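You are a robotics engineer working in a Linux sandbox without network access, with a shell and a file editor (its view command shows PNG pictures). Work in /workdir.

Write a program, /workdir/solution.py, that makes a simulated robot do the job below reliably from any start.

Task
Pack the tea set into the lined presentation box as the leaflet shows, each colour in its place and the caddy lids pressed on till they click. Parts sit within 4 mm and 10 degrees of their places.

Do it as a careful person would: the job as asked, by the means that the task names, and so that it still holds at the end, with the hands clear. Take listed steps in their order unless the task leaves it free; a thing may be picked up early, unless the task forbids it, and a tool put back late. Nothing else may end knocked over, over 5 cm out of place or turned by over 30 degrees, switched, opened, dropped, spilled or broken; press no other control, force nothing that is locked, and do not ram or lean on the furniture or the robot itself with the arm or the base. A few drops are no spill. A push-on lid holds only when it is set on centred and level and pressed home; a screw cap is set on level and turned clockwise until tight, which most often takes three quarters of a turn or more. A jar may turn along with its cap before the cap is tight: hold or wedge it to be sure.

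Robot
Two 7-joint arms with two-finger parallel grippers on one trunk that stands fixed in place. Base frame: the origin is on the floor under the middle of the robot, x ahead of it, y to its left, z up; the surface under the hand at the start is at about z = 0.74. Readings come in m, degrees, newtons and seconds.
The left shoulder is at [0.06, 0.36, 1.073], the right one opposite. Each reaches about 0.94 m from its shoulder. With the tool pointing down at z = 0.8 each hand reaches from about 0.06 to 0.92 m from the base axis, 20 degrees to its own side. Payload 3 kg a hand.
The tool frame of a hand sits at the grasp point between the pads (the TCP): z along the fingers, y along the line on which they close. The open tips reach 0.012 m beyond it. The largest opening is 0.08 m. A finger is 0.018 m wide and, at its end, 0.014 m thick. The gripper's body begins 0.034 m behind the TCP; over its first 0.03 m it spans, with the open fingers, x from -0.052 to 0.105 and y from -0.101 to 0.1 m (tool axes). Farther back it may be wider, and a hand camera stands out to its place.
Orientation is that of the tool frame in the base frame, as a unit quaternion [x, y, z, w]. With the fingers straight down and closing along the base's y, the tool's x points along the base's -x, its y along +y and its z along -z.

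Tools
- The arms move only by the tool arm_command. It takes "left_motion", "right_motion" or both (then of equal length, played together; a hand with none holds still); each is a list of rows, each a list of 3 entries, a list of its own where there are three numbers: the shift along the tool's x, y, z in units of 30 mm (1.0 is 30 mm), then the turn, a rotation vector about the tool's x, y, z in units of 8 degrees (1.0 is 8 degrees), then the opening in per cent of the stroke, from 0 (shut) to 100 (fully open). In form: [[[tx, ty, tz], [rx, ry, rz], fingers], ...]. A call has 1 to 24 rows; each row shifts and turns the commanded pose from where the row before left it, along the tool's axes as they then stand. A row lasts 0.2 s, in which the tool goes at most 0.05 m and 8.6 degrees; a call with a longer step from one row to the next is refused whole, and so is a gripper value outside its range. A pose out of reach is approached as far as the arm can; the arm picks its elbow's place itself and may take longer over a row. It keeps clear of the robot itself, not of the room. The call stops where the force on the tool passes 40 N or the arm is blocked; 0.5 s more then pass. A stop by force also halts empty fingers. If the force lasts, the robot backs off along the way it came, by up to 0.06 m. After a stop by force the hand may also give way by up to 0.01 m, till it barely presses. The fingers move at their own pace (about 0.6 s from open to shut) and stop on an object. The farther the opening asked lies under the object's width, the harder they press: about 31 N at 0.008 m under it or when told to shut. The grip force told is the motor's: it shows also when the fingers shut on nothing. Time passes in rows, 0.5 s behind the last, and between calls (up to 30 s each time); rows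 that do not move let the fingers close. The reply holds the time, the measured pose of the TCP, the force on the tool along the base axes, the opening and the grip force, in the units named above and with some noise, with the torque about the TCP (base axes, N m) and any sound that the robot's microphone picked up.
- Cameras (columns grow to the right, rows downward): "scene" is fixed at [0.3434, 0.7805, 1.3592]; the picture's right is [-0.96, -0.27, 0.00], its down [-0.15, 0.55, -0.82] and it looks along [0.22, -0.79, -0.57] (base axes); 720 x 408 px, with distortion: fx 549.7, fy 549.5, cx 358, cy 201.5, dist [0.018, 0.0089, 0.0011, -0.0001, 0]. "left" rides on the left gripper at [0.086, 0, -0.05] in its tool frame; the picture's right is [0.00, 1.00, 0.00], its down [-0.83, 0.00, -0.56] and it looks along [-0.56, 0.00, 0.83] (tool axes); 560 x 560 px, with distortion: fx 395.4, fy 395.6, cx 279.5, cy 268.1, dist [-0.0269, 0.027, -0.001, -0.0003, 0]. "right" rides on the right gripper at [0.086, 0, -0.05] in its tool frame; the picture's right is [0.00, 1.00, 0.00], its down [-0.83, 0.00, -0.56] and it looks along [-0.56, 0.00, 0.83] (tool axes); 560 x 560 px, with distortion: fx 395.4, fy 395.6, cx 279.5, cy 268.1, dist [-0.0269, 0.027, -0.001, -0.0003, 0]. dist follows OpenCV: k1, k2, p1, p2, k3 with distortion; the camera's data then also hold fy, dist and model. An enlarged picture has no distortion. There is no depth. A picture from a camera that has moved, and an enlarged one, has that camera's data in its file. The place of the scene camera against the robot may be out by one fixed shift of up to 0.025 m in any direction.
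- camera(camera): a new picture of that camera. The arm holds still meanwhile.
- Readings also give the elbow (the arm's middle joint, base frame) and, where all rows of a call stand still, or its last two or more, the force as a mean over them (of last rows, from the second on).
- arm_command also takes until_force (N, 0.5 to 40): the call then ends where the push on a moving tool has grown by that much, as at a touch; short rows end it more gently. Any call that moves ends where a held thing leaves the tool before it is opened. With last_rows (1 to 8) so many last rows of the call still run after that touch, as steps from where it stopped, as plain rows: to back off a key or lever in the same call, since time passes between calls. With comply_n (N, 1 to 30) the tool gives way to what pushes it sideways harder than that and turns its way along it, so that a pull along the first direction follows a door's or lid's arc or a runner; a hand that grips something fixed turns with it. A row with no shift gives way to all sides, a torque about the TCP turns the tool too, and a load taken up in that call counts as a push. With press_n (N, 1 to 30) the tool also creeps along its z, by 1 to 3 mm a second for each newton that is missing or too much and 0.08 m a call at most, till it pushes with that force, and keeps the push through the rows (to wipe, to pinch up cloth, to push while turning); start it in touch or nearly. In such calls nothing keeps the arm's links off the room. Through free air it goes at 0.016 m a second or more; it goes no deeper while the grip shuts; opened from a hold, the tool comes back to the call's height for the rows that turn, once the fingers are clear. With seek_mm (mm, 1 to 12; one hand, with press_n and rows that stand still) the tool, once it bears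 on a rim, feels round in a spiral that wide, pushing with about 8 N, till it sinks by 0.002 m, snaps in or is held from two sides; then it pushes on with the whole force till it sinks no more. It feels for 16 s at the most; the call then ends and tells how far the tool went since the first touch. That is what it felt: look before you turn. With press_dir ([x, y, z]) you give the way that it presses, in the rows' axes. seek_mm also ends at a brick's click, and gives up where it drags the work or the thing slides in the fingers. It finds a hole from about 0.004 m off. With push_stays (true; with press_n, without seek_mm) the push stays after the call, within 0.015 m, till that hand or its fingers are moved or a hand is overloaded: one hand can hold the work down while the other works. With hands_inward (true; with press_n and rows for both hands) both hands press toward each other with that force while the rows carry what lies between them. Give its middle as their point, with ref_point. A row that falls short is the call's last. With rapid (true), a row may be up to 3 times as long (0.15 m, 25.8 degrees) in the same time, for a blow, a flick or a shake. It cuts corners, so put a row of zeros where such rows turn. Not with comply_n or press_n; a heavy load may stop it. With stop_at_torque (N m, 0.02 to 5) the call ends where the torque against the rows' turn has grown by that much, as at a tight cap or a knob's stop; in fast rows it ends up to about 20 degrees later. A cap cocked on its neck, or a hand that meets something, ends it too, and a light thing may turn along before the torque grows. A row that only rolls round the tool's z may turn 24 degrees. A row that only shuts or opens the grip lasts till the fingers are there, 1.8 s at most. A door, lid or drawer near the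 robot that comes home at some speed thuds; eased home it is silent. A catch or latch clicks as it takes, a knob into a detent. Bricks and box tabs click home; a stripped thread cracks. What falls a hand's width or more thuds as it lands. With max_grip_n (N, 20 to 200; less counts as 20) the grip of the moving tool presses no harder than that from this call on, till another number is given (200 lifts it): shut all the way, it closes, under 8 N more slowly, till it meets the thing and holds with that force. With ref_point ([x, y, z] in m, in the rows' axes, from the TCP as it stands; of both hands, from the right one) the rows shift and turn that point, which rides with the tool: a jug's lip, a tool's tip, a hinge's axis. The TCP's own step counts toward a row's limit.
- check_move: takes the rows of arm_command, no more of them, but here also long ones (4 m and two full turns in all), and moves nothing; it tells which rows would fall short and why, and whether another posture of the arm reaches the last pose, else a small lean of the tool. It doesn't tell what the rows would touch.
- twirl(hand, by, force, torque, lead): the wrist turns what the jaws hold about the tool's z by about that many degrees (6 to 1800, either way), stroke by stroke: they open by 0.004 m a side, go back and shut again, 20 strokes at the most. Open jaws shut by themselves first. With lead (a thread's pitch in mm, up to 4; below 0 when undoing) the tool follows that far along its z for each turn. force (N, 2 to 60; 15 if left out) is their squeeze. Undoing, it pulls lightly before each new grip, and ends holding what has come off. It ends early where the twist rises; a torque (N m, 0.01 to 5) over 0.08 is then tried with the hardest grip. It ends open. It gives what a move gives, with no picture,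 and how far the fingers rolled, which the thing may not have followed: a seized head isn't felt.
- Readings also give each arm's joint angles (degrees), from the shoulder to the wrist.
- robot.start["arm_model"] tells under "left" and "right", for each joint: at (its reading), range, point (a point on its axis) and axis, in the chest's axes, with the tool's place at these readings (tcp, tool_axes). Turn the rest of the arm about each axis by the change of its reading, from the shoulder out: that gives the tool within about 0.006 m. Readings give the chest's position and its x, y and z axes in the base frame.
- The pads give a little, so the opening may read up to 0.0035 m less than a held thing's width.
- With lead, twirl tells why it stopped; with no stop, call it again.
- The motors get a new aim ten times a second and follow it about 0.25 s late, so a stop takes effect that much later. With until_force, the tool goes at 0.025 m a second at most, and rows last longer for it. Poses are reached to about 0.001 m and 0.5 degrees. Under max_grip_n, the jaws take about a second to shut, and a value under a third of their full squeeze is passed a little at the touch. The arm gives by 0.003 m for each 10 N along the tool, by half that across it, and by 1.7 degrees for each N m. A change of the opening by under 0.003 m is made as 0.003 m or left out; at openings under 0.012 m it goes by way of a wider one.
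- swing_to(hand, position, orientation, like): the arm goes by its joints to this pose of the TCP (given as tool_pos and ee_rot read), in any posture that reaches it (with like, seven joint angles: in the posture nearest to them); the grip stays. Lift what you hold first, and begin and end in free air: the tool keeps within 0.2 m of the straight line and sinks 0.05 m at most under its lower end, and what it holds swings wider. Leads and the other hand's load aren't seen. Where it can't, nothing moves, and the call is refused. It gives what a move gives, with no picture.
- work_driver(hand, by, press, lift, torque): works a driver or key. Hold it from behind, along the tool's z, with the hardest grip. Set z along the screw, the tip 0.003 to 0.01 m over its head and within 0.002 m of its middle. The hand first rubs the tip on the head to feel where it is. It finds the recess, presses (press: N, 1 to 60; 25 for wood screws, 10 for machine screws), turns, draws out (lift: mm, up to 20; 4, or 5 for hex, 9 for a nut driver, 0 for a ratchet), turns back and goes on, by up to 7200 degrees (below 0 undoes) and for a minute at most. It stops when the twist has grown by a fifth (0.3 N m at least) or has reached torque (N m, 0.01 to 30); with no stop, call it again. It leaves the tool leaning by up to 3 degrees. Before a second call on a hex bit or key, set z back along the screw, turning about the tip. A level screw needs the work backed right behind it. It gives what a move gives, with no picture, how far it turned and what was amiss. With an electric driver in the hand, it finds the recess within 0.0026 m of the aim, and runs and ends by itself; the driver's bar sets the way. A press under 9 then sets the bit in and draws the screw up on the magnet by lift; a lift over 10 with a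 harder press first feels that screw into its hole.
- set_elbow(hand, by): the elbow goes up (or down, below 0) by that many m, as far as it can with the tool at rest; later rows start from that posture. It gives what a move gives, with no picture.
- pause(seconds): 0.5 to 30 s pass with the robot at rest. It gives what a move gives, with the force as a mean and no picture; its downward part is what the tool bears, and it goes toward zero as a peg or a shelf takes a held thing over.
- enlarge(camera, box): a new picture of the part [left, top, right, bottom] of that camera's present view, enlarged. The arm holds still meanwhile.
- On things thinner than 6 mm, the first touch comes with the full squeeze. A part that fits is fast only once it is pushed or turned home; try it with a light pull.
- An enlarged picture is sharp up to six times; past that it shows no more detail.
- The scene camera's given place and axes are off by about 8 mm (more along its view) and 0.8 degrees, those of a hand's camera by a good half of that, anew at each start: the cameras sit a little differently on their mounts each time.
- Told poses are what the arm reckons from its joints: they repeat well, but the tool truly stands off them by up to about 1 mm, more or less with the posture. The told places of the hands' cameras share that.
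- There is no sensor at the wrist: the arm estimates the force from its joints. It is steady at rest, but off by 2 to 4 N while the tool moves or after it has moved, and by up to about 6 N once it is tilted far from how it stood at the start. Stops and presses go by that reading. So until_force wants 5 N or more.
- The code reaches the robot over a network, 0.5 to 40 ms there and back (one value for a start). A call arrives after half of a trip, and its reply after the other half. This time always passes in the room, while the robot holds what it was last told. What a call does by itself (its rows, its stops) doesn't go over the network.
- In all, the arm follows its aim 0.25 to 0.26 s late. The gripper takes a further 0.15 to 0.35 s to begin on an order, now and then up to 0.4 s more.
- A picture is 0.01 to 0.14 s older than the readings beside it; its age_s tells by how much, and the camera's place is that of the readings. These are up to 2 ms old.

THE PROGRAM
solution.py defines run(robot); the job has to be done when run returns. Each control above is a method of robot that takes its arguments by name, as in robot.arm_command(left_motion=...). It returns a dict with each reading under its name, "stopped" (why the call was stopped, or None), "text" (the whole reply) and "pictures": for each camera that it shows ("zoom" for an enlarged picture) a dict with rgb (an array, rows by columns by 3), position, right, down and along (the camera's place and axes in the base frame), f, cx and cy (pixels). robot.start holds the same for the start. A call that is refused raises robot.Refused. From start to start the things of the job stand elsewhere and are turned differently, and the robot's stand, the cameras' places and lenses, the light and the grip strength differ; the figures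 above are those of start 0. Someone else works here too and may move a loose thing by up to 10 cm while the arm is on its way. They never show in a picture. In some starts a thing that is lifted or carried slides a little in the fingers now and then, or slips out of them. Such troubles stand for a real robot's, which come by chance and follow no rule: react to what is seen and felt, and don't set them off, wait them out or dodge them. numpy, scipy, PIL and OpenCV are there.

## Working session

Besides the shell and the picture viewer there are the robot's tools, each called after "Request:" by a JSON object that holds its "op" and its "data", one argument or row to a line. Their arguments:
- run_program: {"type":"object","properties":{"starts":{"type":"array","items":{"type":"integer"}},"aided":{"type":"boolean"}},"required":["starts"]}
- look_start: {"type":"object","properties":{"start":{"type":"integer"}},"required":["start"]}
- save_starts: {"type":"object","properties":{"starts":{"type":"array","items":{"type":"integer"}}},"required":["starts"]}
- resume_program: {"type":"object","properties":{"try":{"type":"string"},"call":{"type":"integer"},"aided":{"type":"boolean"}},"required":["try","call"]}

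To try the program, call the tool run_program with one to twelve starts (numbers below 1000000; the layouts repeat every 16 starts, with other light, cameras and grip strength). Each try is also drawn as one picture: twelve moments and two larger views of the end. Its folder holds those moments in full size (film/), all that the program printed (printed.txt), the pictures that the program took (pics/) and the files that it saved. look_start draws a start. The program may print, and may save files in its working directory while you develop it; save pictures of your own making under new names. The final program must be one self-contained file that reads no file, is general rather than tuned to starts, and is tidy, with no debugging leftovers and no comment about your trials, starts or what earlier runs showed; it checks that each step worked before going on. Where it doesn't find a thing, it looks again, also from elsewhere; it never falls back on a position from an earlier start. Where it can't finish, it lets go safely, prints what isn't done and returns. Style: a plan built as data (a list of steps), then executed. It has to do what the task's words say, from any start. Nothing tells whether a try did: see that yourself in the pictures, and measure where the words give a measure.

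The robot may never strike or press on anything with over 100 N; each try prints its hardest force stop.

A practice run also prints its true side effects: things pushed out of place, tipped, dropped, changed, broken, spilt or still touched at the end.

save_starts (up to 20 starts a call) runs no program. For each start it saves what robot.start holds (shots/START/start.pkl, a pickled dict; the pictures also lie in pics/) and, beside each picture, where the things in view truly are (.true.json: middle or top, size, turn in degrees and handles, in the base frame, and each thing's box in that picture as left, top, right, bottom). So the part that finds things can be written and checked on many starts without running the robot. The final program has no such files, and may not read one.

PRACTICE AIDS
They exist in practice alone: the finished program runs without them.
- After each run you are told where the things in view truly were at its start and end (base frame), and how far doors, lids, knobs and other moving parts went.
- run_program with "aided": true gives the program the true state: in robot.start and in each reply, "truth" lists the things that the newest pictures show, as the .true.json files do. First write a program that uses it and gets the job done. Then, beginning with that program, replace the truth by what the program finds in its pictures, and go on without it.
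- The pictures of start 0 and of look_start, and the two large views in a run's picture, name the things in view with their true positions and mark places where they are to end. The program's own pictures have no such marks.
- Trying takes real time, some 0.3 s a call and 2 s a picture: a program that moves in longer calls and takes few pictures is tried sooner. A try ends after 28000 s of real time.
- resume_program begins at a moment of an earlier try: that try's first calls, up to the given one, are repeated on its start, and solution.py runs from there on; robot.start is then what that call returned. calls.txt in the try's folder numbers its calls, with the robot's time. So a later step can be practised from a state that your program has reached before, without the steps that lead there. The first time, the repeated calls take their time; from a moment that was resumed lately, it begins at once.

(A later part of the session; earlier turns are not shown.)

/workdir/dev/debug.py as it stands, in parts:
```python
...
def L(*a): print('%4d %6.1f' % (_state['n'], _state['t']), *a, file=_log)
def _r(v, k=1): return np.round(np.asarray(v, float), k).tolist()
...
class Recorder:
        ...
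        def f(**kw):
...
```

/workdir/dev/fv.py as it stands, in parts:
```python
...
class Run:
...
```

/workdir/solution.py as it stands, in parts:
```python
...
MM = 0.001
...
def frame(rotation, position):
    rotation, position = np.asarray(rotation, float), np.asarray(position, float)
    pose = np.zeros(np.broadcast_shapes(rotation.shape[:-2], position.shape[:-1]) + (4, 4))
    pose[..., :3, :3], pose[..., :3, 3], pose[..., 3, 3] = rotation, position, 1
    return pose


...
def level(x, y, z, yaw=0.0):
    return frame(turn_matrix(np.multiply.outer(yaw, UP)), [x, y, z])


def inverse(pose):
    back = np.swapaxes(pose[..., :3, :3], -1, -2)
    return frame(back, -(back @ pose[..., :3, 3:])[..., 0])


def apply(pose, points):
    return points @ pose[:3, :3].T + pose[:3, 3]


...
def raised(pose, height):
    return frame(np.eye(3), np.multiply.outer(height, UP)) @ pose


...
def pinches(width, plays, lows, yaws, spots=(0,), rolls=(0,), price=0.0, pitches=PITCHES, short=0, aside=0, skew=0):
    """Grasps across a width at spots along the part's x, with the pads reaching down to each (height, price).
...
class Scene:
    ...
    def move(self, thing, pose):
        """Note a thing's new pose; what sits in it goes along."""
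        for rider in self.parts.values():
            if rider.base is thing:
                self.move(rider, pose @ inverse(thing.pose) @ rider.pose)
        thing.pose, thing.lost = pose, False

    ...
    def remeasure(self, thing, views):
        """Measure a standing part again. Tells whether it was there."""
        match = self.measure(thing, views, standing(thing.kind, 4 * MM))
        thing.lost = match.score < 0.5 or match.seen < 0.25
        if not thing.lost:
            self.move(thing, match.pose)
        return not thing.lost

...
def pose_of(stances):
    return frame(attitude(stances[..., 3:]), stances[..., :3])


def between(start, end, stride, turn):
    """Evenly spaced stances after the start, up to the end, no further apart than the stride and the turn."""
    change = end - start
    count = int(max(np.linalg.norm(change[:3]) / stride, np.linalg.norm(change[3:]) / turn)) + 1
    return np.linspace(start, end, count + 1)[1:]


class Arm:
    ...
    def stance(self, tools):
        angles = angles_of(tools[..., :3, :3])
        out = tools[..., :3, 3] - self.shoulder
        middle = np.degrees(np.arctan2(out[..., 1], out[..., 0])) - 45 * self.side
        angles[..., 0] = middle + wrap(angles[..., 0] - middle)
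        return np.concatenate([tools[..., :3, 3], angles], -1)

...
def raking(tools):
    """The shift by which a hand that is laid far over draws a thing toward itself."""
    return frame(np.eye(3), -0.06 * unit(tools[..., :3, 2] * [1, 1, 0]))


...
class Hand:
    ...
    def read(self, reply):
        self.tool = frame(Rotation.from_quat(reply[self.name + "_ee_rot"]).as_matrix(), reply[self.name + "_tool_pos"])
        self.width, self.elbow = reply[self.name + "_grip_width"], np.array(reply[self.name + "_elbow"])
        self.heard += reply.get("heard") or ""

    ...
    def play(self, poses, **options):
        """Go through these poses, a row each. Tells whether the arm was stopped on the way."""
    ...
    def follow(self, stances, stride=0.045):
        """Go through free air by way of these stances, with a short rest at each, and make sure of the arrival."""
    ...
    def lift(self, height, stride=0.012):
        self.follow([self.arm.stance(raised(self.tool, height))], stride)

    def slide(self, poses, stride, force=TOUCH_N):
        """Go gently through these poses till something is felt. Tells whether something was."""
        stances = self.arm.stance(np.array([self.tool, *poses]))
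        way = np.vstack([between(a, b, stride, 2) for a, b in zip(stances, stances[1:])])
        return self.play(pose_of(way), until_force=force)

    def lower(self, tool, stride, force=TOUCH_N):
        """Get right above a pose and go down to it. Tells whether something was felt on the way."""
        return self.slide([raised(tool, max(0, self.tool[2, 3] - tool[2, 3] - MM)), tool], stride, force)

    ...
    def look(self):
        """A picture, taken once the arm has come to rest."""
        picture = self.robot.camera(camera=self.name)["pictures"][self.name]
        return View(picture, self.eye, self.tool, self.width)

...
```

```bash
cd /workdir && cat dev/debug.py dev/build.sh dev/sum.sh dev/lg.sh dev/fm.py dev/fv.py dev/end.py dev/ed.py
```

```text
# ======== dev only ========
import pickle, time, traceback, functools
_log = open('log.txt', 'w', buffering=1); _state = {'t': 0, 'n': 0, 'pic': 0}; _snaps = []
def L(*a): print('%4d %6.1f' % (_state['n'], _state['t']), *a, file=_log)
def _r(v, k=1): return np.round(np.asarray(v, float), k).tolist()
def _d(a, b):
    d = inverse(a) @ b
    return 'd%s r%s' % (_r(d[:3, 3] * 1e3), _r(np.degrees(Rotation.from_matrix(d[:3, :3]).as_rotvec())))
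class Recorder:
    def __init__(s, robot):
        s._r = robot; s.start = robot.start; s.Refused = robot.Refused; s._log = [('start', {}, s._slim(robot.start))]
    def _slim(s, r):
        r = dict(r)
        if r.get('pictures'): r['pictures'] = {c: {k: v for k, v in p.items() if k != 'rgb'} for c, p in r['pictures'].items()}
        return r
    def __getattr__(s, name):
        def f(**kw):
            _state['n'] += 1
            try: r = getattr(s._r, name)(**kw)
            except s.Refused as e:
                s._log.append((name, kw, {'refused': str(e)})); L('REFUSED', e); raise
            s._log.append((name, kw, s._slim(r))); _state['t'] = r.get('t', _state['t']); _state['last'] = r
            if r.get('pictures'): _state['pic'] += 1
            extra = [l for l in r['text'].split('\n') if not l.startswith(('left_', 'right_', 'chest', 't:', 'taken', 'stops so far')) and 'allow a turn' not in l and 'as much as was asked' not in l]
            if extra: L('   TEXT', ' | '.join(extra)[:400])
            return r
        return f
def _wrap(owner, name, after):
    f = getattr(owner, name) if owner else globals()[name]
    def g(*a, **k):
        t = time.process_time(); r = f(*a, **k); after(r, time.process_time() - t, *a, **k); return r
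    setattr(owner, name, g) if owner else globals().__setitem__(name, g)
def _pick(tag):
    def after(p, dt, s, *a):
        if p: L(tag, p.step.part, p.hand.name, 'direct' if p.direct else 'RELAY', 'price %.1f' % p.price, _r(p.tool[:3, 3], 3), _r(p.hand.arm.stance(p.tool)[3:], 0), 'open %.1f' % (p.opening * 1e3), 'rough' * p.grasps.rough, '%.1fs' % dt)
    return after
_wrap(Planner, 'choose', _pick('== CHOOSE')); _wrap(Planner, 'early', _pick('== EARLY')); _wrap(Job, 'approach', _pick('  final'))
_wrap(Planner, 'seat', lambda p, dt, *a: L('  seat', p and 'price %.1f open %.1f drop %.1f' % (p.price, p.opening * 1e3, p.drop * 1e3)))
def _played(r, dt, h, poses, **k):
    R = _state['last']
    L('    %s %s n%d' % (h.name[0], 'feel' if k else 'move', len(poses)), 'STOP' * r, 'z %.1f' % ((h.tool[2, 3] - .74) * 1e3), 'err', _r((h.tool[:3, 3] - poses[-1][:3, 3]) * 1e3), '%.1fdeg' % np.degrees(Rotation.from_matrix((inverse(h.tool) @ poses[-1])[:3, :3]).magnitude()),
      'w %.1f' % (h.width * 1e3), 'F', R[h.name + '_ft_force'], 'q', _r(R[h.name + '_joint angles'], 0) if len(poses) > 8 and not k else '')
_wrap(Hand, 'play', _played)
def _looked(v, dt, h): v.index = _state['pic']; v.call = _state['n']; v.hand = h.name
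_wrap(Hand, 'look', _looked)
_fit = fit
def fit(shape, pose, views, freedom, pivot=None, floor=0.0):
    m = _fit(shape, pose, views, freedom, pivot, floor)
    if _state.get('verbose'):
        name = next((k for k, v in globals().items() if isinstance(v, Kind) and v.shape is shape), '?')
        L('      fit', name, 'pic', [v.call for v in views][:3], 'score %.2f seen %.2f' % (m.score, m.seen), _d(pose, m.pose) if pivot is None else 'held ' + _d(frame(views[0].tool[:3, :3], pivot), m.pose @ inverse(pose) @ frame(views[0].tool[:3, :3], pivot)))
        _snaps.append(dict(name=name, pose=pose, out=m.pose, score=m.score, seen=m.seen, freedom=np.array(freedom, float), pivot=pivot, floor=floor, views=[(v.index, v.call, v.hand, v.tool, v.width, v.eye.mount, v.eye.wood, np.packbits(v.open) if len(views) == 1 else None) for v in views]))
    return m
def _verbose(owner, name):
    f = getattr(owner, name)
    def g(*a, **k):
        was = _state.get('verbose'); _state['verbose'] = True
        try: return f(*a, **k)
        finally: _state['verbose'] = was
    setattr(owner, name, g)
for _n in ('remeasure', 'measure_box', 'measure_held', 'sits_right'): _verbose(Scene, _n)
_verbose(Job, 'sight_base')
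def _stock(r, dt, s, *a):
    L('STOCK %.0fs' % dt, 'table', s.table, 'lost', [t.name for t in [s.leaflet, *s.parts.values()] if t.lost], 'box', _r(s.box.place, 4))
_wrap(Scene, 'take_stock', _stock); _wrap(Scene, 'review', _stock)
_init = Trouble.__init__
def _tinit(s, *a): _init(s, *a); L('!! TROUBLE', *a)
Trouble.__init__ = _tinit
_run = run
def run(robot):
    r = Recorder(robot); t = time.time()
    try: _run(r)
    except Exception: L(traceback.format_exc()); raise
    finally:
        L('END real %.0f cpu %.0f' % (time.time() - t, time.process_time())); pickle.dump(r._log, open('rec.pkl', 'wb')); pickle.dump(_snaps, open('fits.pkl', 'wb'))
#!/bin/bash
cd /workdir; cat src/*.py > solution.py; [ "$1" = debug ] && cat dev/debug.py >> solution.py; python3 -m py_compile solution.py && wc -l solution.py
#!/bin/bash
# summary of debug runs
for r in "$@"; do echo "== $r"; grep "TROUBLE\|TEXT\|RELAY\|EARLY\|END\|REFUSED\|Traceback\|Error\|STOCK.*lost \['" /workdir/runs/$r/log.txt | grep -v "heard: snap$\|final\|out of reach, approached as far as the arm can: row 1$" | cut -c1-${W:-170} | head -${N:-25}; done
#!/bin/bash
# lg.sh run from to [grep -v pattern]
awk -v a=$2 -v b=$3 '$1>=a && $1<=b' /workdir/runs/$1/log.txt | grep -v "seat price\|${4:-zzzz}" | sed 's/ q $//; s/  */ /g; s/, /,/g; s/r\[-*0.0,-*0.0,-*0.0\]//' | cut -c1-${W:-170}
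"""fm.py run:call[:kind] ...  -> a.png (small)"""
from fv import *
ims=[]; Rs={}
for a in sys.argv[1:]:
    run,call,*k=a.split(':'); run=glob.glob('/workdir/runs/*_start'+run)[-1] if run.isdigit() and 0 else sorted(glob.glob('/workdir/runs/*_start'+run))[-1] if run.isdigit() else run
    R=Rs.setdefault(run,None) or Run(run); Rs[run]=R
    F=[f for f in R.fits if f['views'] and any(v[1]==int(call) for v in f['views']) and (not k or k[0]=='raw' or f['name']==k[0])]
    if k and k[0]=='raw':
        n=sum(1 for e in R.log[1:int(call)+1] if e[2].get('pictures')); im=cv2.resize(cv2.imread(R.files[n-1]),(336,336),interpolation=cv2.INTER_AREA); cv2.putText(im,a,(4,14),0,.5,(255,255,255)); ims.append(im); continue
    for name in dict.fromkeys(f['name'] for f in F):
        f=max((f for f in F if f['name']==name),key=lambda f:f['score']); v=R.view([v for v in f['views'] if v[1]==int(call)][0])
        im=overlay(v,G[name].shape,f['out'],f['floor'],size=336); cv2.putText(im,'%s %s %.2f'%(a,name,f['score']),(4,14),0,.45,(255,255,255)); ims.append(im)
mont(ims,4,1,'a.png')
"""view fits of a debug run:  fv.py run_dir call[:kind] ..."""
from ov import *; from mont import mont
G=load('70'); globals().update(G)
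class Run:
    def __init__(s,d):
        s.d=d if d.startswith('/') else '/workdir/runs/'+d; s.log=pickle.load(open(s.d+'/rec.pkl','rb')); s.fits=pickle.load(open(s.d+'/fits.pkl','rb'))
        s.files=sorted(f for f in glob.glob(s.d+'/pics/*.png') if not f.split('/')[-1].startswith('000'))
        s.files.sort(key=lambda f:int(f.split('/')[-1].split('_')[0]))
    def view(s,rec,masked=True):
        idx,call,hand,tool,width,mount,wood,op=rec
        p=dict(s.log[call][2]['pictures'][hand]); p['rgb']=cv2.imread(s.files[idx-1])[...,::-1].copy()
        e=Eye(); e.mount,e.wood,e.slack=mount,wood,1.5e-3; v=View(p,e,tool,width); v.call=call; v.hand=hand
        if op is not None and masked: v.open=np.unpackbits(op).reshape(v.open.shape)
        return v
    def truth(s,call): return s.log[call][2].get('truth')
def overlay(v,shape,pose,floor=0,size=420,scale=None,whole=False):
    c=v.project(pose[:3,3]+pose[:3,2]*shape.height/2); ext=2.5*max(shape.span,shape.height/1.6)*v.lens[0,0]/np.linalg.norm(v.origin-pose[:3,3])
    if whole or ext>560: c,ext=np.array([279.5,279.5]),560
    k=size/ext; M=np.array([[k,0,size/2-k*c[0]],[0,k,size/2-k*c[1]]])
    im=cv2.warpAffine((v.image*(0.65+0.35*v.open[...,None])).astype(np.uint8)[...,::-1],M,(size,size),flags=cv2.INTER_CUBIC)
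    for e in outlines(shape,pose,[v],0,floor):
        off,tr=e.nearest(1.0)
        for u,o,t in zip(e.pixels@M[:,:2].T+M[:,2],off,tr):
            cv2.circle(im,(int(u[0]*16),int(u[1]*16)),18,(0,255,0) if t*np.exp(-(o/1.5)**4)>.5 else (0,0,255),-1,cv2.LINE_AA,4)
    return im
if __name__=='__main__':
    R=Run(sys.argv[1]); ims=[]
    for a in sys.argv[2:]:
        call,*k=a.split(':'); F=[f for f in R.fits if f['views'] and any(v[1]==int(call) for v in f['views']) and (not k or f['name']==k[0])]
        for name in dict.fromkeys(f['name'] for f in F):
            f=max((f for f in F if f['name']==name),key=lambda f:f['score']); v=R.view([v for v in f['views'] if v[1]==int(call)][0])
            im=overlay(v,G[name].shape,f['out'],f['floor']); cv2.putText(im,'%s %s %.2f'%(call,name,f['score']),(4,14),0,.5,(255,255,255)); ims.append(im)
    mont(ims,4,1,'a.png')
"""the box at the end of each run of a batch, rectified from the last hand pictures -> a.png"""
from fv import *
ims=[]
for d in sorted(glob.glob('/workdir/runs/%s_start*'%sys.argv[1])):
    R=Run(d); F=[f for f in R.fits if f['name']=='BOX' and f['score']>.5 and len(f['views'])>=2 and f['seen']>.4]
    if not F: print('none',d); continue
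    f=F[-1]; V=[R.view(r,False) for r in f['views']]
    for v in V: v.cover=v.shows(v.project(apply(f['out'],G['BOX'].shape.skin[::20]))).mean()+.3*(-v.pose[2,2])
    v=max(V,key=lambda v:v.cover); k=1.05e-3
    plane=f['out']@np.array([[k,0,-.2],[0,-k,.145],[0,0,.035],[0,0,1]])
    im=cv2.warpPerspective(v.image,v.matrix@plane,(380,270),flags=cv2.INTER_CUBIC|cv2.WARP_INVERSE_MAP).clip(0,255).astype(np.uint8)[...,::-1].copy()
    cv2.putText(im,d.split('start')[1],(4,14),0,.5,(255,255,255),2); ims.append(im)
mont(ims,4,1,'a.png')
def sub(f,*pairs):
    f='/workdir/src/'+f; s=open(f).read()
    for a,b in zip(pairs[::2],pairs[1::2]):
        assert s.count(a)==1,(f,a,s.count(a)); s=s.replace(a,b)
    open(f,'w').write(s)
def between(f,a,b,new):
    f='/workdir/src/'+f; s=open(f).read(); i=s.index(a); j=s.index(b,i) if b else len(s); open(f,'w').write(s[:i]+new+s[j:])
```

```bash
cd /workdir/dev && export OMP_NUM_THREADS=1 OPENBLAS_NUM_THREADS=1 && ./lg.sh 019_start67 320 380 | head -90; python3 fm.py 67:327:SCOOP 67:343:SCOOP 67:359:SCOOP 67:327:raw
```

```text
 320 620.2 r feel n6 z 82.1 err [0.4,-0.3,0.1] 0.1deg w 6.2 F [-0.5,0.2,0.9]
 321 623.4 r feel n12 STOP z 62.1 err [-0.3,0.2,2.6] 0.1deg w 6.2 F [-1.7,0.2,1.5]
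 322 624.6 r move n1 z 62.1 err [0.0,0.0,0.0] 0.0deg w 8.4 F [-1.2,0.2,0.6]
 323 626.8 r move n8 z 131.9 err [0.0,-0.2,-0.2] 0.0deg w 8.4 F [-0.4,-0.6,-0.1]
 324 626.8 fit COASTER pic [324] score 0.87 seen 1.00 d[0.2,0.8,0.0] r[-0.0,0.2,-0.1]
 324 626.8 fit COASTER pic [324] score 0.86 seen 1.00 d[0.1,0.9,-1.7] r[-0.0,0.3,-0.1]
 324 626.8 == CHOOSE scoop right RELAY price 29.5 [0.941,-0.373,0.77] [168.0,-35.0,0.0] open 0.0 rough 0.5s
 326 635.2 r move n32 z 100.2 err [-0.8,-0.4,0.2] 0.1deg w 0.0 F [-0.7,-0.4,-2.2] q [-12.0,73.0,22.0,50.0,-47.0,29.0,-145.0]
 327 635.2 fit SCOOP pic [327] score 0.86 seen 0.83 d[0.0,0.6,0.0] 
 328 637.1 r move n6 z 59.4 err [-0.2,-0.2,-0.6] 0.2deg w 0.0 F [-1.3,-0.5,-1.9]
 329 638.6 r feel n5 z 40.1 err [0.4,-0.1,0.1] 0.2deg w 0.0 F [0.5,-0.9,-1.1]
 330 642.0 r feel n15 STOP z 32.5 err [1.5,-0.2,5.5] 0.7deg w 0.0 F [-0.9,-1.3,0.0]
 331 646.5 r feel n20 z 31.9 err [-0.1,-0.3,-0.6] 0.0deg w 0.0 F [0.7,-0.6,-1.3]
 332 648.7 r move n8 z 101.1 err [-0.4,-0.8,-0.8] 0.0deg w 0.0 F [-0.4,-0.5,-2.9]
 333 648.7 fit SCOOP pic [333] score 0.10 seen 0.98 d[-1.4,-4.4,0.0] r[0.0,0.0,2.5]
 333 648.7 fit SCOOP pic [333] score 0.13 seen 1.00 d[-0.4,2.7,0.0] r[0.0,0.0,0.2]
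 334 650.8 r move n7 z 243.8 err [-0.5,-0.2,0.7] 0.4deg w 80.0 F [-0.9,-0.4,-1.2]
 337 657.2 r move n26 z 227.1 err [0.0,-1.2,0.5] 0.4deg w 80.0 F [-1.4,-0.7,0.0] q [-2.0,42.0,6.0,71.0,-4.0,69.0,4.0]
 339 659.4 r move n8 z 232.0 err [-0.1,0.1,-0.4] 0.3deg w 80.0 F [-1.0,-0.6,-0.9]
 340 659.4 fit BOX pic [335,338,340] score 0.98 seen 0.05 d[-0.0,0.0,-0.3] 
 340 659.4 fit SCOOP pic [335,338,340] score 0.22 seen 3.00 d[1.6,-4.4,0.0] r[0.0,0.0,4.4]
 340 659.4 fit SCOOP pic [335,338,340] score 0.29 seen 3.00 d[-2.2,2.9,0.0] r[0.0,0.0,5.9]
 340 659.4 STOCK 1s table 0.74 lost [] box [0.6699,-0.0474,0.7402]
 340 659.4 == CHOOSE scoop right RELAY price 26.3 [0.921,-0.37,0.77] [168.0,-30.0,-0.0] open 0.0 rough 0.6s
 342 668.6 r move n31 z 99.4 err [-0.2,-0.3,-0.5] 0.3deg w 0.0 F [-2.2,0.4,-1.7] q [-13.0,68.0,21.0,57.0,-42.0,31.0,-145.0]
 343 668.6 fit SCOOP pic [343] score 0.59 seen 1.00 d[0.7,-1.2,0.0] r[0.0,0.0,0.6]
 343 668.6 fit SCOOP pic [343] score 0.58 seen 1.00 d[0.1,-0.0,0.0] 
 344 671.1 r move n9 z 60.2 err [-0.0,0.3,0.3] 0.2deg w 0.0 F [-1.9,-0.9,-0.6] q [-12.0,74.0,20.0,52.0,-42.0,30.0,-147.0]
 345 672.6 r feel n5 z 39.8 err [0.4,0.3,-0.1] 0.2deg w 0.0 F [-0.5,-0.8,-0.5]
 346 675.5 r feel n14 STOP z 32.4 err [0.1,-0.4,5.5] 0.5deg w 0.0 F [-0.6,0.7,1.4]
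 347 680.3 r feel n21 z 30.9 err [-0.5,0.7,-1.5] 0.2deg w 0.0 F [0.4,0.6,-2.2]
 348 682.4 r move n8 z 101.3 err [-0.5,-0.2,0.4] 0.1deg w 0.0 F [-1.6,-0.4,-4.2]
 349 682.4 fit SCOOP pic [349] score 0.08 seen 1.00 d[-0.2,0.4,0.0] r[0.0,0.0,-0.1]
 349 682.4 fit SCOOP pic [349] score 0.09 seen 1.00 d[0.9,-0.7,0.0] r[0.0,0.0,-1.1]
 350 684.5 r move n7 z 243.0 err [1.4,0.5,-0.1] 0.3deg w 79.6 F [-2.6,0.5,-1.2]
 353 690.9 r move n26 z 227.4 err [-0.5,-0.2,0.8] 0.6deg w 79.6 F [-0.3,-0.2,0.8] q [0.0,38.0,3.0,78.0,-2.0,67.0,4.0]
 355 693.1 r move n8 z 235.9 err [-0.6,1.0,-0.1] 0.4deg w 79.6 F [-1.2,-2.7,0.7]
 356 693.1 fit BOX pic [351,354,356] score 0.97 seen 0.04 d[-0.0,-0.7,1.5] 
 356 693.1 fit SCOOP pic [351,354,356] score 0.12 seen 3.00 d[1.6,-2.7,0.0] r[0.0,0.0,-2.4]
 356 693.1 fit SCOOP pic [351,354,356] score 0.12 seen 3.00 d[-1.0,0.1,0.0] r[0.0,0.0,-0.2]
 356 693.1 STOCK 1s table 0.74 lost [] box [0.6699,-0.0474,0.7402]
 356 693.1 == CHOOSE scoop right RELAY price 27.9 [0.913,-0.369,0.77] [168.0,-30.0,0.0] open 0.0 rough 1.3s
 358 705.7 r move n44 z 99.9 err [1.0,-0.6,0.0] 0.4deg w 0.0 F [-1.2,-1.1,-0.7] q [-11.0,65.0,16.0,62.0,-38.0,28.0,-146.0]
 359 705.7 fit SCOOP pic [359] score 0.43 seen 1.00 d[0.9,0.2,0.0] r[0.0,0.0,0.4]
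 359 705.7 !! TROUBLE the scoop is not where it was
 360 707.1 r move n4 z 119.3 err [-0.2,-0.1,-0.7] 0.0deg w 0.0 F [-2.4,0.6,-3.2]
 361 708.7 r move n5 z 243.8 err [-0.3,0.2,0.7] 0.3deg w 80.0 F [-1.4,-0.4,-1.1]
 364 716.0 r move n31 z 226.7 err [0.0,0.2,0.1] 0.3deg w 80.0 F [-2.0,-2.7,-0.2] q [0.0,51.0,2.0,56.0,-2.0,75.0,2.0]
 366 717.8 r move n6 z 207.4 err [-0.5,0.1,0.0] 0.4deg w 80.0 F [-2.0,0.0,-0.4]
 367 717.8 fit BOX pic [362,365,367] score 0.99 seen 0.01 d[-0.0,-0.3,-0.0] r[0.0,0.0,-0.1]
 367 717.8 fit SCOOP pic [362,365,367] score 0.68 seen 3.00 d[0.0,-0.4,0.0] r[0.0,0.0,-0.1]
 367 717.8 fit SCOOP pic [362,365,367] score 0.68 seen 3.00 d[0.2,-0.0,0.0] 
 367 717.8 STOCK 0s table 0.74 lost [] box [0.6699,-0.0474,0.7402]
 367 717.8 == CHOOSE scoop right RELAY price 27.9 [0.912,-0.369,0.77] [168.0,-30.0,-0.0] open 0.0 rough 1.3s
 369 725.6 r move n25 z 99.2 err [0.2,0.8,-0.7] 0.2deg w 0.0 F [-0.5,-0.4,-0.5] q [-12.0,65.0,17.0,62.0,-39.0,29.0,-145.0]
 370 725.6 fit SCOOP pic [370] score 0.45 seen 1.00 d[0.8,0.4,0.0] r[0.0,0.0,0.4]
 370 725.6 !! TROUBLE the scoop is not where it was
 371 727.0 r move n4 z 119.5 err [-0.4,0.0,-0.5] 0.0deg w 0.0 F [-1.1,-0.6,-1.9]
 372 728.6 r move n5 z 243.5 err [-0.2,0.2,0.4] 0.2deg w 79.6 F [-1.3,-0.9,-1.9]
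 375 735.9 r move n31 z 227.1 err [0.1,-0.7,0.5] 0.3deg w 79.6 F [-4.1,-1.7,1.4] q [0.0,51.0,2.0,55.0,-1.0,76.0,2.0]
 377 737.7 r move n6 z 207.3 err [-0.1,0.7,-0.1] 0.4deg w 79.6 F [1.2,0.1,-0.2]
 378 737.7 fit BOX pic [373,376,378] score 0.99 seen 0.01 d[0.0,-0.2,-0.0] 
 378 737.7 fit SCOOP pic [373,376,378] score 0.68 seen 3.00 d[-0.1,0.2,0.0] r[0.0,0.0,-0.1]
 378 737.7 fit SCOOP pic [373,376,378] score 0.68 seen 3.00 d[0.1,-0.0,0.0] 
 378 737.7 STOCK 0s table 0.74 lost [] box [0.6699,-0.0474,0.7402]
 378 737.7 == CHOOSE scoop right RELAY price 27.9 [0.912,-0.369,0.77] [168.0,-30.0,0.0] open 0.0 rough 1.0s
 380 745.2 r move n25 z 99.0 err [-0.5,0.3,-0.9] 0.3deg w 0.0 F [-2.8,-1.1,-1.7] q [-12.0,65.0,18.0,62.0,-40.0,29.0,-145.0]
```

View /workdir/dev/a.png

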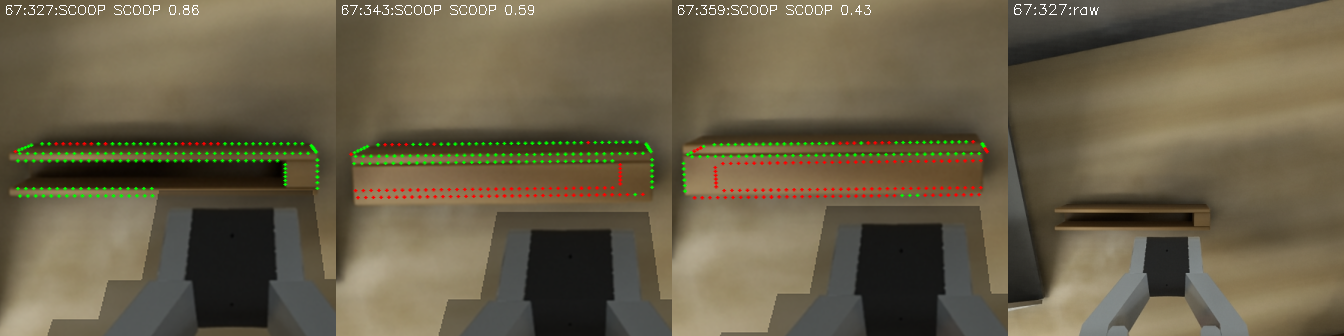

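```bash
cd /workdir/dev && for r in $(ls -d ../runs/*_start35 ../runs/*_start51 ../runs/*_start19 ../runs/*_start3 2>/dev/null); do [ -f $r/log.txt ] && { echo $r; grep -A14 "CHOOSE scoop.*open 0.0" $r/log.txt | grep -v "seat price" | sed 's/  */ /g; s/, /,/g' | cut -c1-150 | head -24; }; done; grep -i -A3 "tongs\|scoop" ../shots/3/pics/*right.true.json ../shots/3/pics/*scene.true.json 2>/dev/null | head -20; ls ../shots/3 ../shots/3/pics
```

```text
../runs/014_start19
../runs/017_start35
 313 599.9 == CHOOSE scoop right RELAY price 28.6 [0.939,-0.373,0.77] [168.0,-35.0,0.0] open 0.0 rough 0.4s
 315 608.0 r move n32 z 100.9 err [-0.8,-1.8,0.9] 0.4deg w 0.0 F [-0.9,0.4,-0.7] q [-12.0,72.0,21.0,52.0,-46.0,28.0,-144.0]
 316 608.0 fit SCOOP pic [316] score 0.07 seen 0.91 d[-0.7,-1.7,0.0] r[0.0,0.0,0.1]
 316 608.0 !! TROUBLE the scoop is not where it was
 317 610.0 r move n7 z 242.8 err [-0.1,1.0,-0.3] 0.4deg w 79.5 F [-1.6,0.9,0.6] q 
 320 617.0 r move n29 z 206.5 err [-0.4,0.1,-0.9] 0.2deg w 79.5 F [-0.5,-0.4,0.5] q [-13.0,44.0,13.0,74.0,-6.0,56.0,-26.0]
 322 619.4 r move n9 z 208.2 err [0.7,-0.1,0.8] 0.2deg w 79.5 F [-0.6,-0.4,-0.2] q [5.0,44.0,1.0,72.0,-5.0,57.0,34.0]
 323 619.4 fit BOX pic [318,321,323] score 0.00 seen 0.00 d[0.0,0.0,0.0] r[0.0,0.0,0.0]
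 323 619.4 fit SCOOP pic [318,321,323] score 0.08 seen 3.00 d[-0.4,2.5,0.0] r[0.0,0.0,3.3]
 323 619.4 STOCK 1s table 0.74 lost [] box [0.6689,-0.0468,0.7403]
 323 619.4 == CHOOSE scoop right direct price 5.4 [0.859,-0.414,0.764] [-104.0,-7.0,-0.0] open 30.0 0.4s
 324 623.9 r move n14 z 93.4 err [-0.6,0.1,-0.6] 0.3deg w 30.1 F [-0.9,0.1,0.7] q [-2.0,68.0,-6.0,46.0,14.0,66.0,93.0]
 325 623.9 fit SCOOP pic [325] score 0.93 seen 1.00 d[-0.7,-0.0,0.0] r[0.0,0.0,-0.1]
 325 623.9 final scoop right direct price 4.7 [0.858,-0.415,0.764] [-104.0,-7.0,-0.0] open 30.0 0.5s
 326 627.1 r feel n10 z 49.7 err [0.6,0.0,-0.3] 0.3deg w 30.1 F [-0.8,0.3,-0.9] q 
../runs/018_start51
 353 672.0 == CHOOSE scoop right RELAY price 29.4 [0.94,-0.373,0.77] [168.0,-35.0,0.0] open 0.0 rough 0.5s
 355 680.2 r move n32 z 98.7 err [-0.0,-0.7,-1.3] 0.3deg w 0.0 F [1.0,-0.8,1.2] q [-10.0,72.0,18.0,51.0,-42.0,27.0,-146.0]
 356 680.2 fit SCOOP pic [356] score 0.92 seen 0.83 d[-0.8,0.3,0.0] r[0.0,0.0,-0.1]
 357 682.2 r move n7 z 60.6 err [-0.1,0.2,0.6] 0.4deg w 0.0 F [0.5,-0.9,1.4] q 
 358 683.8 r feel n5 z 40.4 err [0.1,-0.1,0.4] 0.2deg w 0.0 F [-0.1,-1.3,2.4] q 
 359 687.5 r feel n15 STOP z 31.2 err [2.0,-0.6,4.2] 0.2deg w 0.0 F [-0.2,-1.5,2.4] q 
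 360 692.1 r feel n20 z 30.6 err [-1.9,0.1,-0.6] 0.1deg w 0.0 F [1.0,-2.0,2.6] q 
 361 694.2 r move n8 z 99.9 err [-0.1,0.6,-0.7] 0.0deg w 0.0 F [0.7,-1.7,1.0] q 
 362 694.2 fit SCOOP pic [362] score 0.96 seen 0.83 d[-0.2,-2.3,0.0] r[0.0,0.0,-0.5]
 362 694.2 == CHOOSE scoop right RELAY price 12.2 [0.887,-0.335,0.763] [78.0,7.0,-8.0] open 28.0 rough 0.9s
 364 704.3 r move n32 z 91.8 err [0.9,0.3,-1.0] 0.2deg w 27.9 F [-0.9,-0.4,0.7] q [-5.0,70.0,13.0,45.0,-9.0,56.0,-75.0]
 365 704.3 fit SCOOP pic [365] score 0.90 seen 1.00 d[-0.2,-0.3,0.0] r[0.0,0.0,0.0]
 367 715.0 r move n44 z 92.5 err [-0.1,-0.2,-0.3] 0.3deg w 27.9 F [-1.2,-0.2,0.1] q [5.0,68.0,-11.0,49.0,19.0,55.0,94.0]
 368 715.0 fit SCOOP pic [368] score 0.96 seen 1.00 d[-0.2,0.3,0.0] r[0.0,0.0,-0.1]
 368 715.0 final scoop right RELAY price 11.5 [0.884,-0.352,0.763] [-102.0,-7.0,8.0] open 28.0 rough 1.4s
../shots/3:
pics
start.pkl

../shots/3/pics:
000_left.json
000_left.png
000_left.true.json
000_right.json
000_right.png
000_right.true.json
000_scene.json
000_scene.png
000_scene.true.json
```

```bash
cd /workdir/dev && cat x1.py; cat ov.py | head -30; sed -n 325,332p ../runs/019_start67/calls.txt | cut -c1-120
```

```text
# experiment: capture range of the insertions
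PLAN[:] = [s for s in PLAN if s.part in ('red caddy', 'green caddy', 'red lid', 'green lid', 'coaster 1')]
OFFS = {'red caddy': [(2.5, 0), (0, 2.5)], 'red lid': [(1.2, 0), (-1.2, 0), (0, 1.2), (0, -1.2)], 'green lid': [(2.2, 0), (0, 2.2), (-2, -2)], 'coaster 1': [(0, 2), (3, 0)]}
_insert = Job.insert
def _xinsert(self, hand, put, feel):
    step = hand.load.step
    while OFFS.get(step.part):
        dx, dy = OFFS[step.part].pop(0)
        L('#### TRIAL', step.part, dx, dy)
        shift = hand.tool[:3, :2] @ [dx * MM, dy * MM] * [1, 1, 0]
        p = put._replace(pose=frame(np.eye(3), shift) @ put.pose)
        seat = p.pose @ inverse(hand.load.hold)
        ok = _insert(self, hand, p, True)
        L('#### RESULT', ok, 'tool-seat', _r(hand.tool[:3, :3].T @ (hand.tool[:3, 3] - seat[:3, 3]) * 1e3))
        hand.lift(seat[2, 3] + step.entry * MM + POISE - hand.tool[2, 3])
        for _ in range(2):
            view = self.sight_load(hand); self.sight_base(hand, view)
            put = self.planner.seat(step, hand, hand.load.grasps, hand.load.hold)
            above = raised(put.pose, step.entry * MM + POISE) @ inverse(hand.load.hold)
            if hand.near(above, 8 * MM, 3): break
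            self.travel(hand, above)
    return _insert(self, hand, put, feel)
Job.insert = _xinsert
import sys,glob,pickle,json,cv2,numpy as np
SRC='/workdir/src/'
def load(upto='99'):
    g={}
    exec(compile(''.join(open(f).read() for f in sorted(glob.glob(SRC+'*.py')) if f.split('/')[-1][:2]<=upto),'all','exec'),g); return g
def mkview(G,h,p,last,eye):
    from scipy.spatial.transform import Rotation as Rot
    tool=G['frame'](Rot.from_quat(last[h+'_ee_rot']).as_matrix(),last[h+'_tool_pos'])
    v=G['View'](p,eye,tool,last[h+'_grip_width']); v.hand=h; return v
def draw(G,v,items,scale=1,crop=None,col=(0,0,255)):
    im=cv2.resize(v.image.astype(np.uint8)[...,::-1],None,fx=scale,fy=scale,interpolation=cv2.INTER_CUBIC)
    for sh,pose in items:
        P,T=sh.outline(G['apply'](G['inverse'](pose),v.origin))
        for u in (v.project(G['apply'](pose,P))+0.5)*scale-0.5:
            if np.abs(u).max()<5000: cv2.circle(im,(int(u[0]*16),int(u[1]*16)),14,col,-1,cv2.LINE_AA,4)
    if crop is not None:
        c=(v.project(items[0][1][:3,3]+[0,0,items[0][0].height/2])*scale).astype(int); im=cv2.getRectSubPix(im,(crop,crop),(float(c[0]),float(c[1])))
    return im
325 633.1 s arm_command
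326 635.2 s arm_command
327 635.2 s camera
328 637.1 s arm_command
329 638.6 s arm_command
330 642.0 s arm_command
331 646.5 s arm_command
332 648.7 s arm_command
```

```bash
cd /workdir/dev && export OMP_NUM_THREADS=1 OPENBLAS_NUM_THREADS=1 && cat > mkx2.py <<'EOF'
"""rake experiment, resumed at 019_start67 call 326: mkx2.py 'list of (outward mm, press N)'"""
from fv import *
R=Run('019_start67'); f=[f for f in R.fits if f['name']=='SCOOP' and f['views'][0][1]==327][0]; v=f['views'][0]
src=''.join(open(p).read() for p in sorted(glob.glob('/workdir/src/*.py')))
src+='''
def _run(robot):
    robot.start.setdefault("chest position", [0, 0, 1.073]); robot.start["arm_model"] = {"right": {"point": [[0.06, -0.36, 0]]}}
    hand = Hand(robot, "right"); hand.eye.mount, hand.eye.wood, hand.eye.slack = np.array(%r), np.array(%r), 1.5 * MM
    scene = Scene(); scene.box.pose = level(0.67, -0.047, 0.74); part = scene["scoop"]; scene.move(part, np.array(%r)); hand.opening = 0
    scene.remeasure(part, [hand.look()])
    for out, press in %s:
        options = part.pose @ pinches(0, (12,), [(15, 0)], (90, 270), (-28,), pitches=(-35,), short=1 - out)[0].tools
        tool = min(options, key=lambda t: np.abs(t - hand.tool).sum())
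        L('#### TRIAL', out, press)
        hand.follow([hand.arm.stance(raised(tool, 0.03))])
        hand.lower(raised(tool, 10 * MM), 5 * MM)
        hand.lower(raised(tool, -3 * MM), MM, 5)
        start = hand.tool
        L('   in part frame', _r(apply(inverse(part.pose), start[:3, 3]) * 1e3))
        goal = frame(np.eye(3), raking(start)[:3, 3] * 0.35) @ start
        if press:
            hand.play(pose_of(np.vstack([3 * [hand.arm.stance(start)], between(hand.arm.stance(start), hand.arm.stance(goal), 3 * MM, 2)])), press_n=press, press_dir=(-hand.tool[2, :3]).tolist())
        else:
            hand.slide([goal], 3 * MM, 12)
        scene.move(part, frame(np.eye(3), (hand.tool - start)[:3, 3] * [1, 1, 0]) @ part.pose)
        hand.lift(0.1 + 0.74 - hand.tool[2, 3])
        if not scene.remeasure(part, [hand.look()]):
            L('#### LOST'); break
'''%(v[5].tolist(),v[6].tolist(),f['out'].tolist(),sys.argv[1])
dbg=open('debug.py').read().replace('_run = run\n','')
open('/workdir/solution.py','w').write(src+dbg)
EOF
python3 mkx2.py '[(2.5,0),(4,0),(2.5,5),(5,5),(0,5),(1.2,0),(-2,5),(0,0),(0,0)]' && python3 -m py_compile ../solution.py
```

```text
(no output)
```

Request:
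{"op": "resume_program", "data": {
  "try": "019_start67",
  "call": 326
}}

```text
start 67: the program ran to its end; ended at 645 s after 7 calls; force stops 0; side effects: none; picture: runs/020_start67/film.png
truly, at the start (base frame, m): lined presentation box middle [0.669, -0.047, 0.759], turned -87.0 degrees; tasting cup middle [0.424, 0.235, 0.754], turned 58.0 degrees; tasting cup middle [0.457, -0.072, 0.754], turned 173.0 degrees; tasting cup middle [0.574, 0.202, 0.754], turned -26.0 degrees; tasting cup middle [0.655, 0.27, 0.754], turned -70.0 degrees; tasting cup middle [0.748, 0.218, 0.754], turned 89.0 degrees; tasting cup middle [0.674, 0.188, 0.754], turned -155.0 degrees; little teapot middle [0.937, 0.239, 0.765], turned -105.0 degrees; little teapot lid middle [0.791, 0.284, 0.754], turned 109.0 degrees; sharing pitcher middle [0.846, -0.185, 0.764], turned 89.0 degrees; tea strainer middle [0.846, -0.087, 0.75], turned 88.0 degrees; sample caddy middle [0.612, -0.327, 0.765], turned -88.0 degrees; sample caddy middle [0.427, -0.235, 0.765], turned 52.0 degrees; cup coaster middle [0.779, -0.283, 0.772], turned -82.0 degrees; cup coaster middle [0.783, -0.307, 0.772], turned -82.0 degrees; cup coaster middle [0.786, -0.332, 0.772], turned -82.0 degrees
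truly, at the end (base frame, m): lined presentation box middle [0.669, -0.047, 0.759], turned -87.0 degrees; tasting cup middle [0.651, 0.081, 0.764], turned 155.0 degrees; tasting cup middle [0.654, 0.017, 0.764], turned 173.0 degrees; tasting cup middle [0.658, -0.047, 0.764], turned 45.0 degrees; tasting cup middle [0.588, 0.076, 0.764], turned -111.0 degrees; tasting cup middle [0.592, 0.013, 0.764], turned 19.0 degrees; tasting cup middle [0.594, -0.05, 0.764], turned 116.0 degrees; little teapot middle [0.732, -0.01, 0.776], turned -89.0 degrees; little teapot lid middle [0.733, -0.018, 0.805], turned -89.0 degrees; sharing pitcher middle [0.739, -0.106, 0.774], turned 179.0 degrees; tea strainer middle [0.739, -0.106, 0.796], turned -38.0 degrees; sample caddy middle [0.726, 0.088, 0.775], turned -28.0 degrees; sample caddy middle [0.741, -0.174, 0.775], turned 122.0 degrees; cup coaster middle [0.668, -0.184, 0.777], turned -87.0 degrees; bamboo tea scoop middle [0.947, -0.347, 0.75], turned 78.0 degrees; sample caddy lid middle [0.726, 0.088, 0.803], turned 150.0 degrees
```

```bash
cd /workdir/dev && sed 's/  */ /g; s/, /,/g' ../runs/020_start67/log.txt | cut -c1-170; ./build.sh debug
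```

```text
 1 0.0 fit SCOOP pic [1] score 0.86 seen 0.83 d[-0.1,-0.1,0.0] r[0.0,0.0,-0.0]
 1 0.0 #### TRIAL 2.5 0
 2 636.5 r move n3 z 60.2 err [-0.1,-0.1,0.2] 0.2deg w 0.0 F [-1.9,1.0,-1.2] q 
 3 638.0 r feel n5 z 39.6 err [-0.2,0.4,-0.4] 0.2deg w 0.0 F [-2.0,0.6,-1.7] q 
 4 640.6 r feel n14 STOP z 34.1 err [0.7,-0.3,7.1] 0.7deg w 0.0 F [-1.5,0.0,1.2] q 
 4 640.6 in part frame [-28.2,-2.3,34.1]
 5 642.7 r feel n7 z 34.0 err [-0.0,-0.5,-0.1] 0.0deg w 0.0 F [0.4,-0.8,-1.7] q 
 6 644.8 r move n8 z 100.2 err [-0.3,0.3,0.2] 0.0deg w 0.0 F [-1.7,-0.4,-2.7] q 
 7 644.8 fit SCOOP pic [7] score 0.27 seen 0.84 d[-2.8,-5.0,0.0] r[0.0,0.0,-2.5]
 7 644.8 fit SCOOP pic [7] score 0.47 seen 1.00 d[1.3,4.5,0.0] r[0.0,0.0,2.4]
 7 644.8 #### LOST
 7 644.8 END real 8 cpu 6
2049 solution.py
```

```bash
cd /workdir/dev && export OMP_NUM_THREADS=1 OPENBLAS_NUM_THREADS=1 && python3 mkx2.py '[(-3.5,0),(-5,0),(-2,0),(-6.5,0),(-2,5),(0,5),(-5,5),(-8,0),(-1,0)]' && python3 -m py_compile ../solution.py
```

```text
(no output)
```

Request:
{"op": "resume_program", "data": {
  "try": "019_start67",
  "call": 326
}}

```text
start 67: the program ran to its end; ended at 655 s after 13 calls; force stops 0; side effects: none; picture: runs/021_start67/film.png
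truly, at the start (base frame, m): lined presentation box middle [0.669, -0.047, 0.759], turned -87.0 degrees; tasting cup middle [0.424, 0.235, 0.754], turned 58.0 degrees; tasting cup middle [0.457, -0.072, 0.754], turned 173.0 degrees; tasting cup middle [0.574, 0.202, 0.754], turned -26.0 degrees; tasting cup middle [0.655, 0.27, 0.754], turned -70.0 degrees; tasting cup middle [0.748, 0.218, 0.754], turned 89.0 degrees; tasting cup middle [0.674, 0.188, 0.754], turned -155.0 degrees; little teapot middle [0.937, 0.239, 0.765], turned -105.0 degrees; little teapot lid middle [0.791, 0.284, 0.754], turned 109.0 degrees; sharing pitcher middle [0.846, -0.185, 0.764], turned 89.0 degrees; tea strainer middle [0.846, -0.087, 0.75], turned 88.0 degrees; sample caddy middle [0.612, -0.327, 0.765], turned -88.0 degrees; sample caddy middle [0.427, -0.235, 0.765], turned 52.0 degrees; cup coaster middle [0.779, -0.283, 0.772], turned -82.0 degrees; cup coaster middle [0.783, -0.307, 0.772], turned -82.0 degrees; cup coaster middle [0.786, -0.332, 0.772], turned -82.0 degrees
truly, at the end (base frame, m): lined presentation box middle [0.669, -0.047, 0.759], turned -87.0 degrees; tasting cup middle [0.651, 0.081, 0.764], turned 155.0 degrees; tasting cup middle [0.654, 0.017, 0.764], turned 173.0 degrees; tasting cup middle [0.658, -0.047, 0.764], turned 45.0 degrees; tasting cup middle [0.588, 0.076, 0.764], turned -111.0 degrees; tasting cup middle [0.592, 0.013, 0.764], turned 19.0 degrees; tasting cup middle [0.594, -0.05, 0.764], turned 116.0 degrees; little teapot middle [0.732, -0.01, 0.776], turned -89.0 degrees; little teapot lid middle [0.733, -0.018, 0.805], turned -89.0 degrees; sharing pitcher middle [0.739, -0.106, 0.774], turned 179.0 degrees; tea strainer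 middle [0.739, -0.106, 0.796], turned -38.0 degrees; sample caddy middle [0.726, 0.088, 0.775], turned -28.0 degrees; sample caddy middle [0.741, -0.174, 0.775], turned 122.0 degrees; bamboo tea scoop middle [0.924, -0.342, 0.75], turned 77.0 degrees; sample caddy lid middle [0.726, 0.088, 0.803], turned 150.0 degrees; sample caddy lid middle [0.741, -0.174, 0.803], turned -3.0 degrees
```

```bash
cd /workdir/dev && sed 's/  */ /g; s/, /,/g' ../runs/021_start67/log.txt | grep -v " move \|feel n5 " | cut -c1-170; ./build.sh debug
```

```text
 1 0.0 fit SCOOP pic [1] score 0.87 seen 0.83 d[-0.1,-0.1,0.0] r[0.0,0.0,-0.0]
 1 0.0 #### TRIAL -3.5 0
 4 641.6 r feel n15 STOP z 31.7 err [1.4,-0.3,4.7] 0.7deg w 0.0 F [-0.2,-0.6,-0.7] q 
 4 641.6 in part frame [-28.0,3.0,31.7]
 5 643.5 r feel n7 z 32.0 err [-0.5,-0.1,0.3] 0.0deg w 0.0 F [-0.9,-0.6,-1.2] q 
 7 645.6 fit SCOOP pic [7] score 0.91 seen 0.83 d[-0.4,1.1,0.0] r[0.0,0.0,-1.1]
 7 645.6 #### TRIAL -5 0
 10 650.4 r feel n14 STOP z 36.4 err [0.2,-0.3,9.4] 0.2deg w 0.0 F [-1.2,0.0,1.4] q 
 10 650.4 in part frame [-28.2,5.8,36.4]
 11 652.5 r feel n8 z 35.7 err [0.2,0.6,-0.7] 0.0deg w 0.0 F [-0.1,-0.3,-1.2] q 
 13 654.7 fit SCOOP pic [13] score 0.48 seen 1.00 d[-3.3,-5.5,0.0] r[0.0,0.0,-0.1]
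 13 654.7 fit SCOOP pic [13] score 0.49 seen 1.00 d[0.1,0.0,0.0] r[0.0,0.0,0.0]
 13 654.7 #### LOST
 13 654.7 END real 13 cpu 6
2049 solution.py
```

```bash
cd /workdir/dev && export OMP_NUM_THREADS=1 OPENBLAS_NUM_THREADS=1 && python3 mkx2.py '[(0,5),(2.5,5),(-2.5,5),(4,5),(-4,5),(-5,5),(1,4),(6,5)]' && python3 -m py_compile ../solution.py
```

```text
(no output)
```

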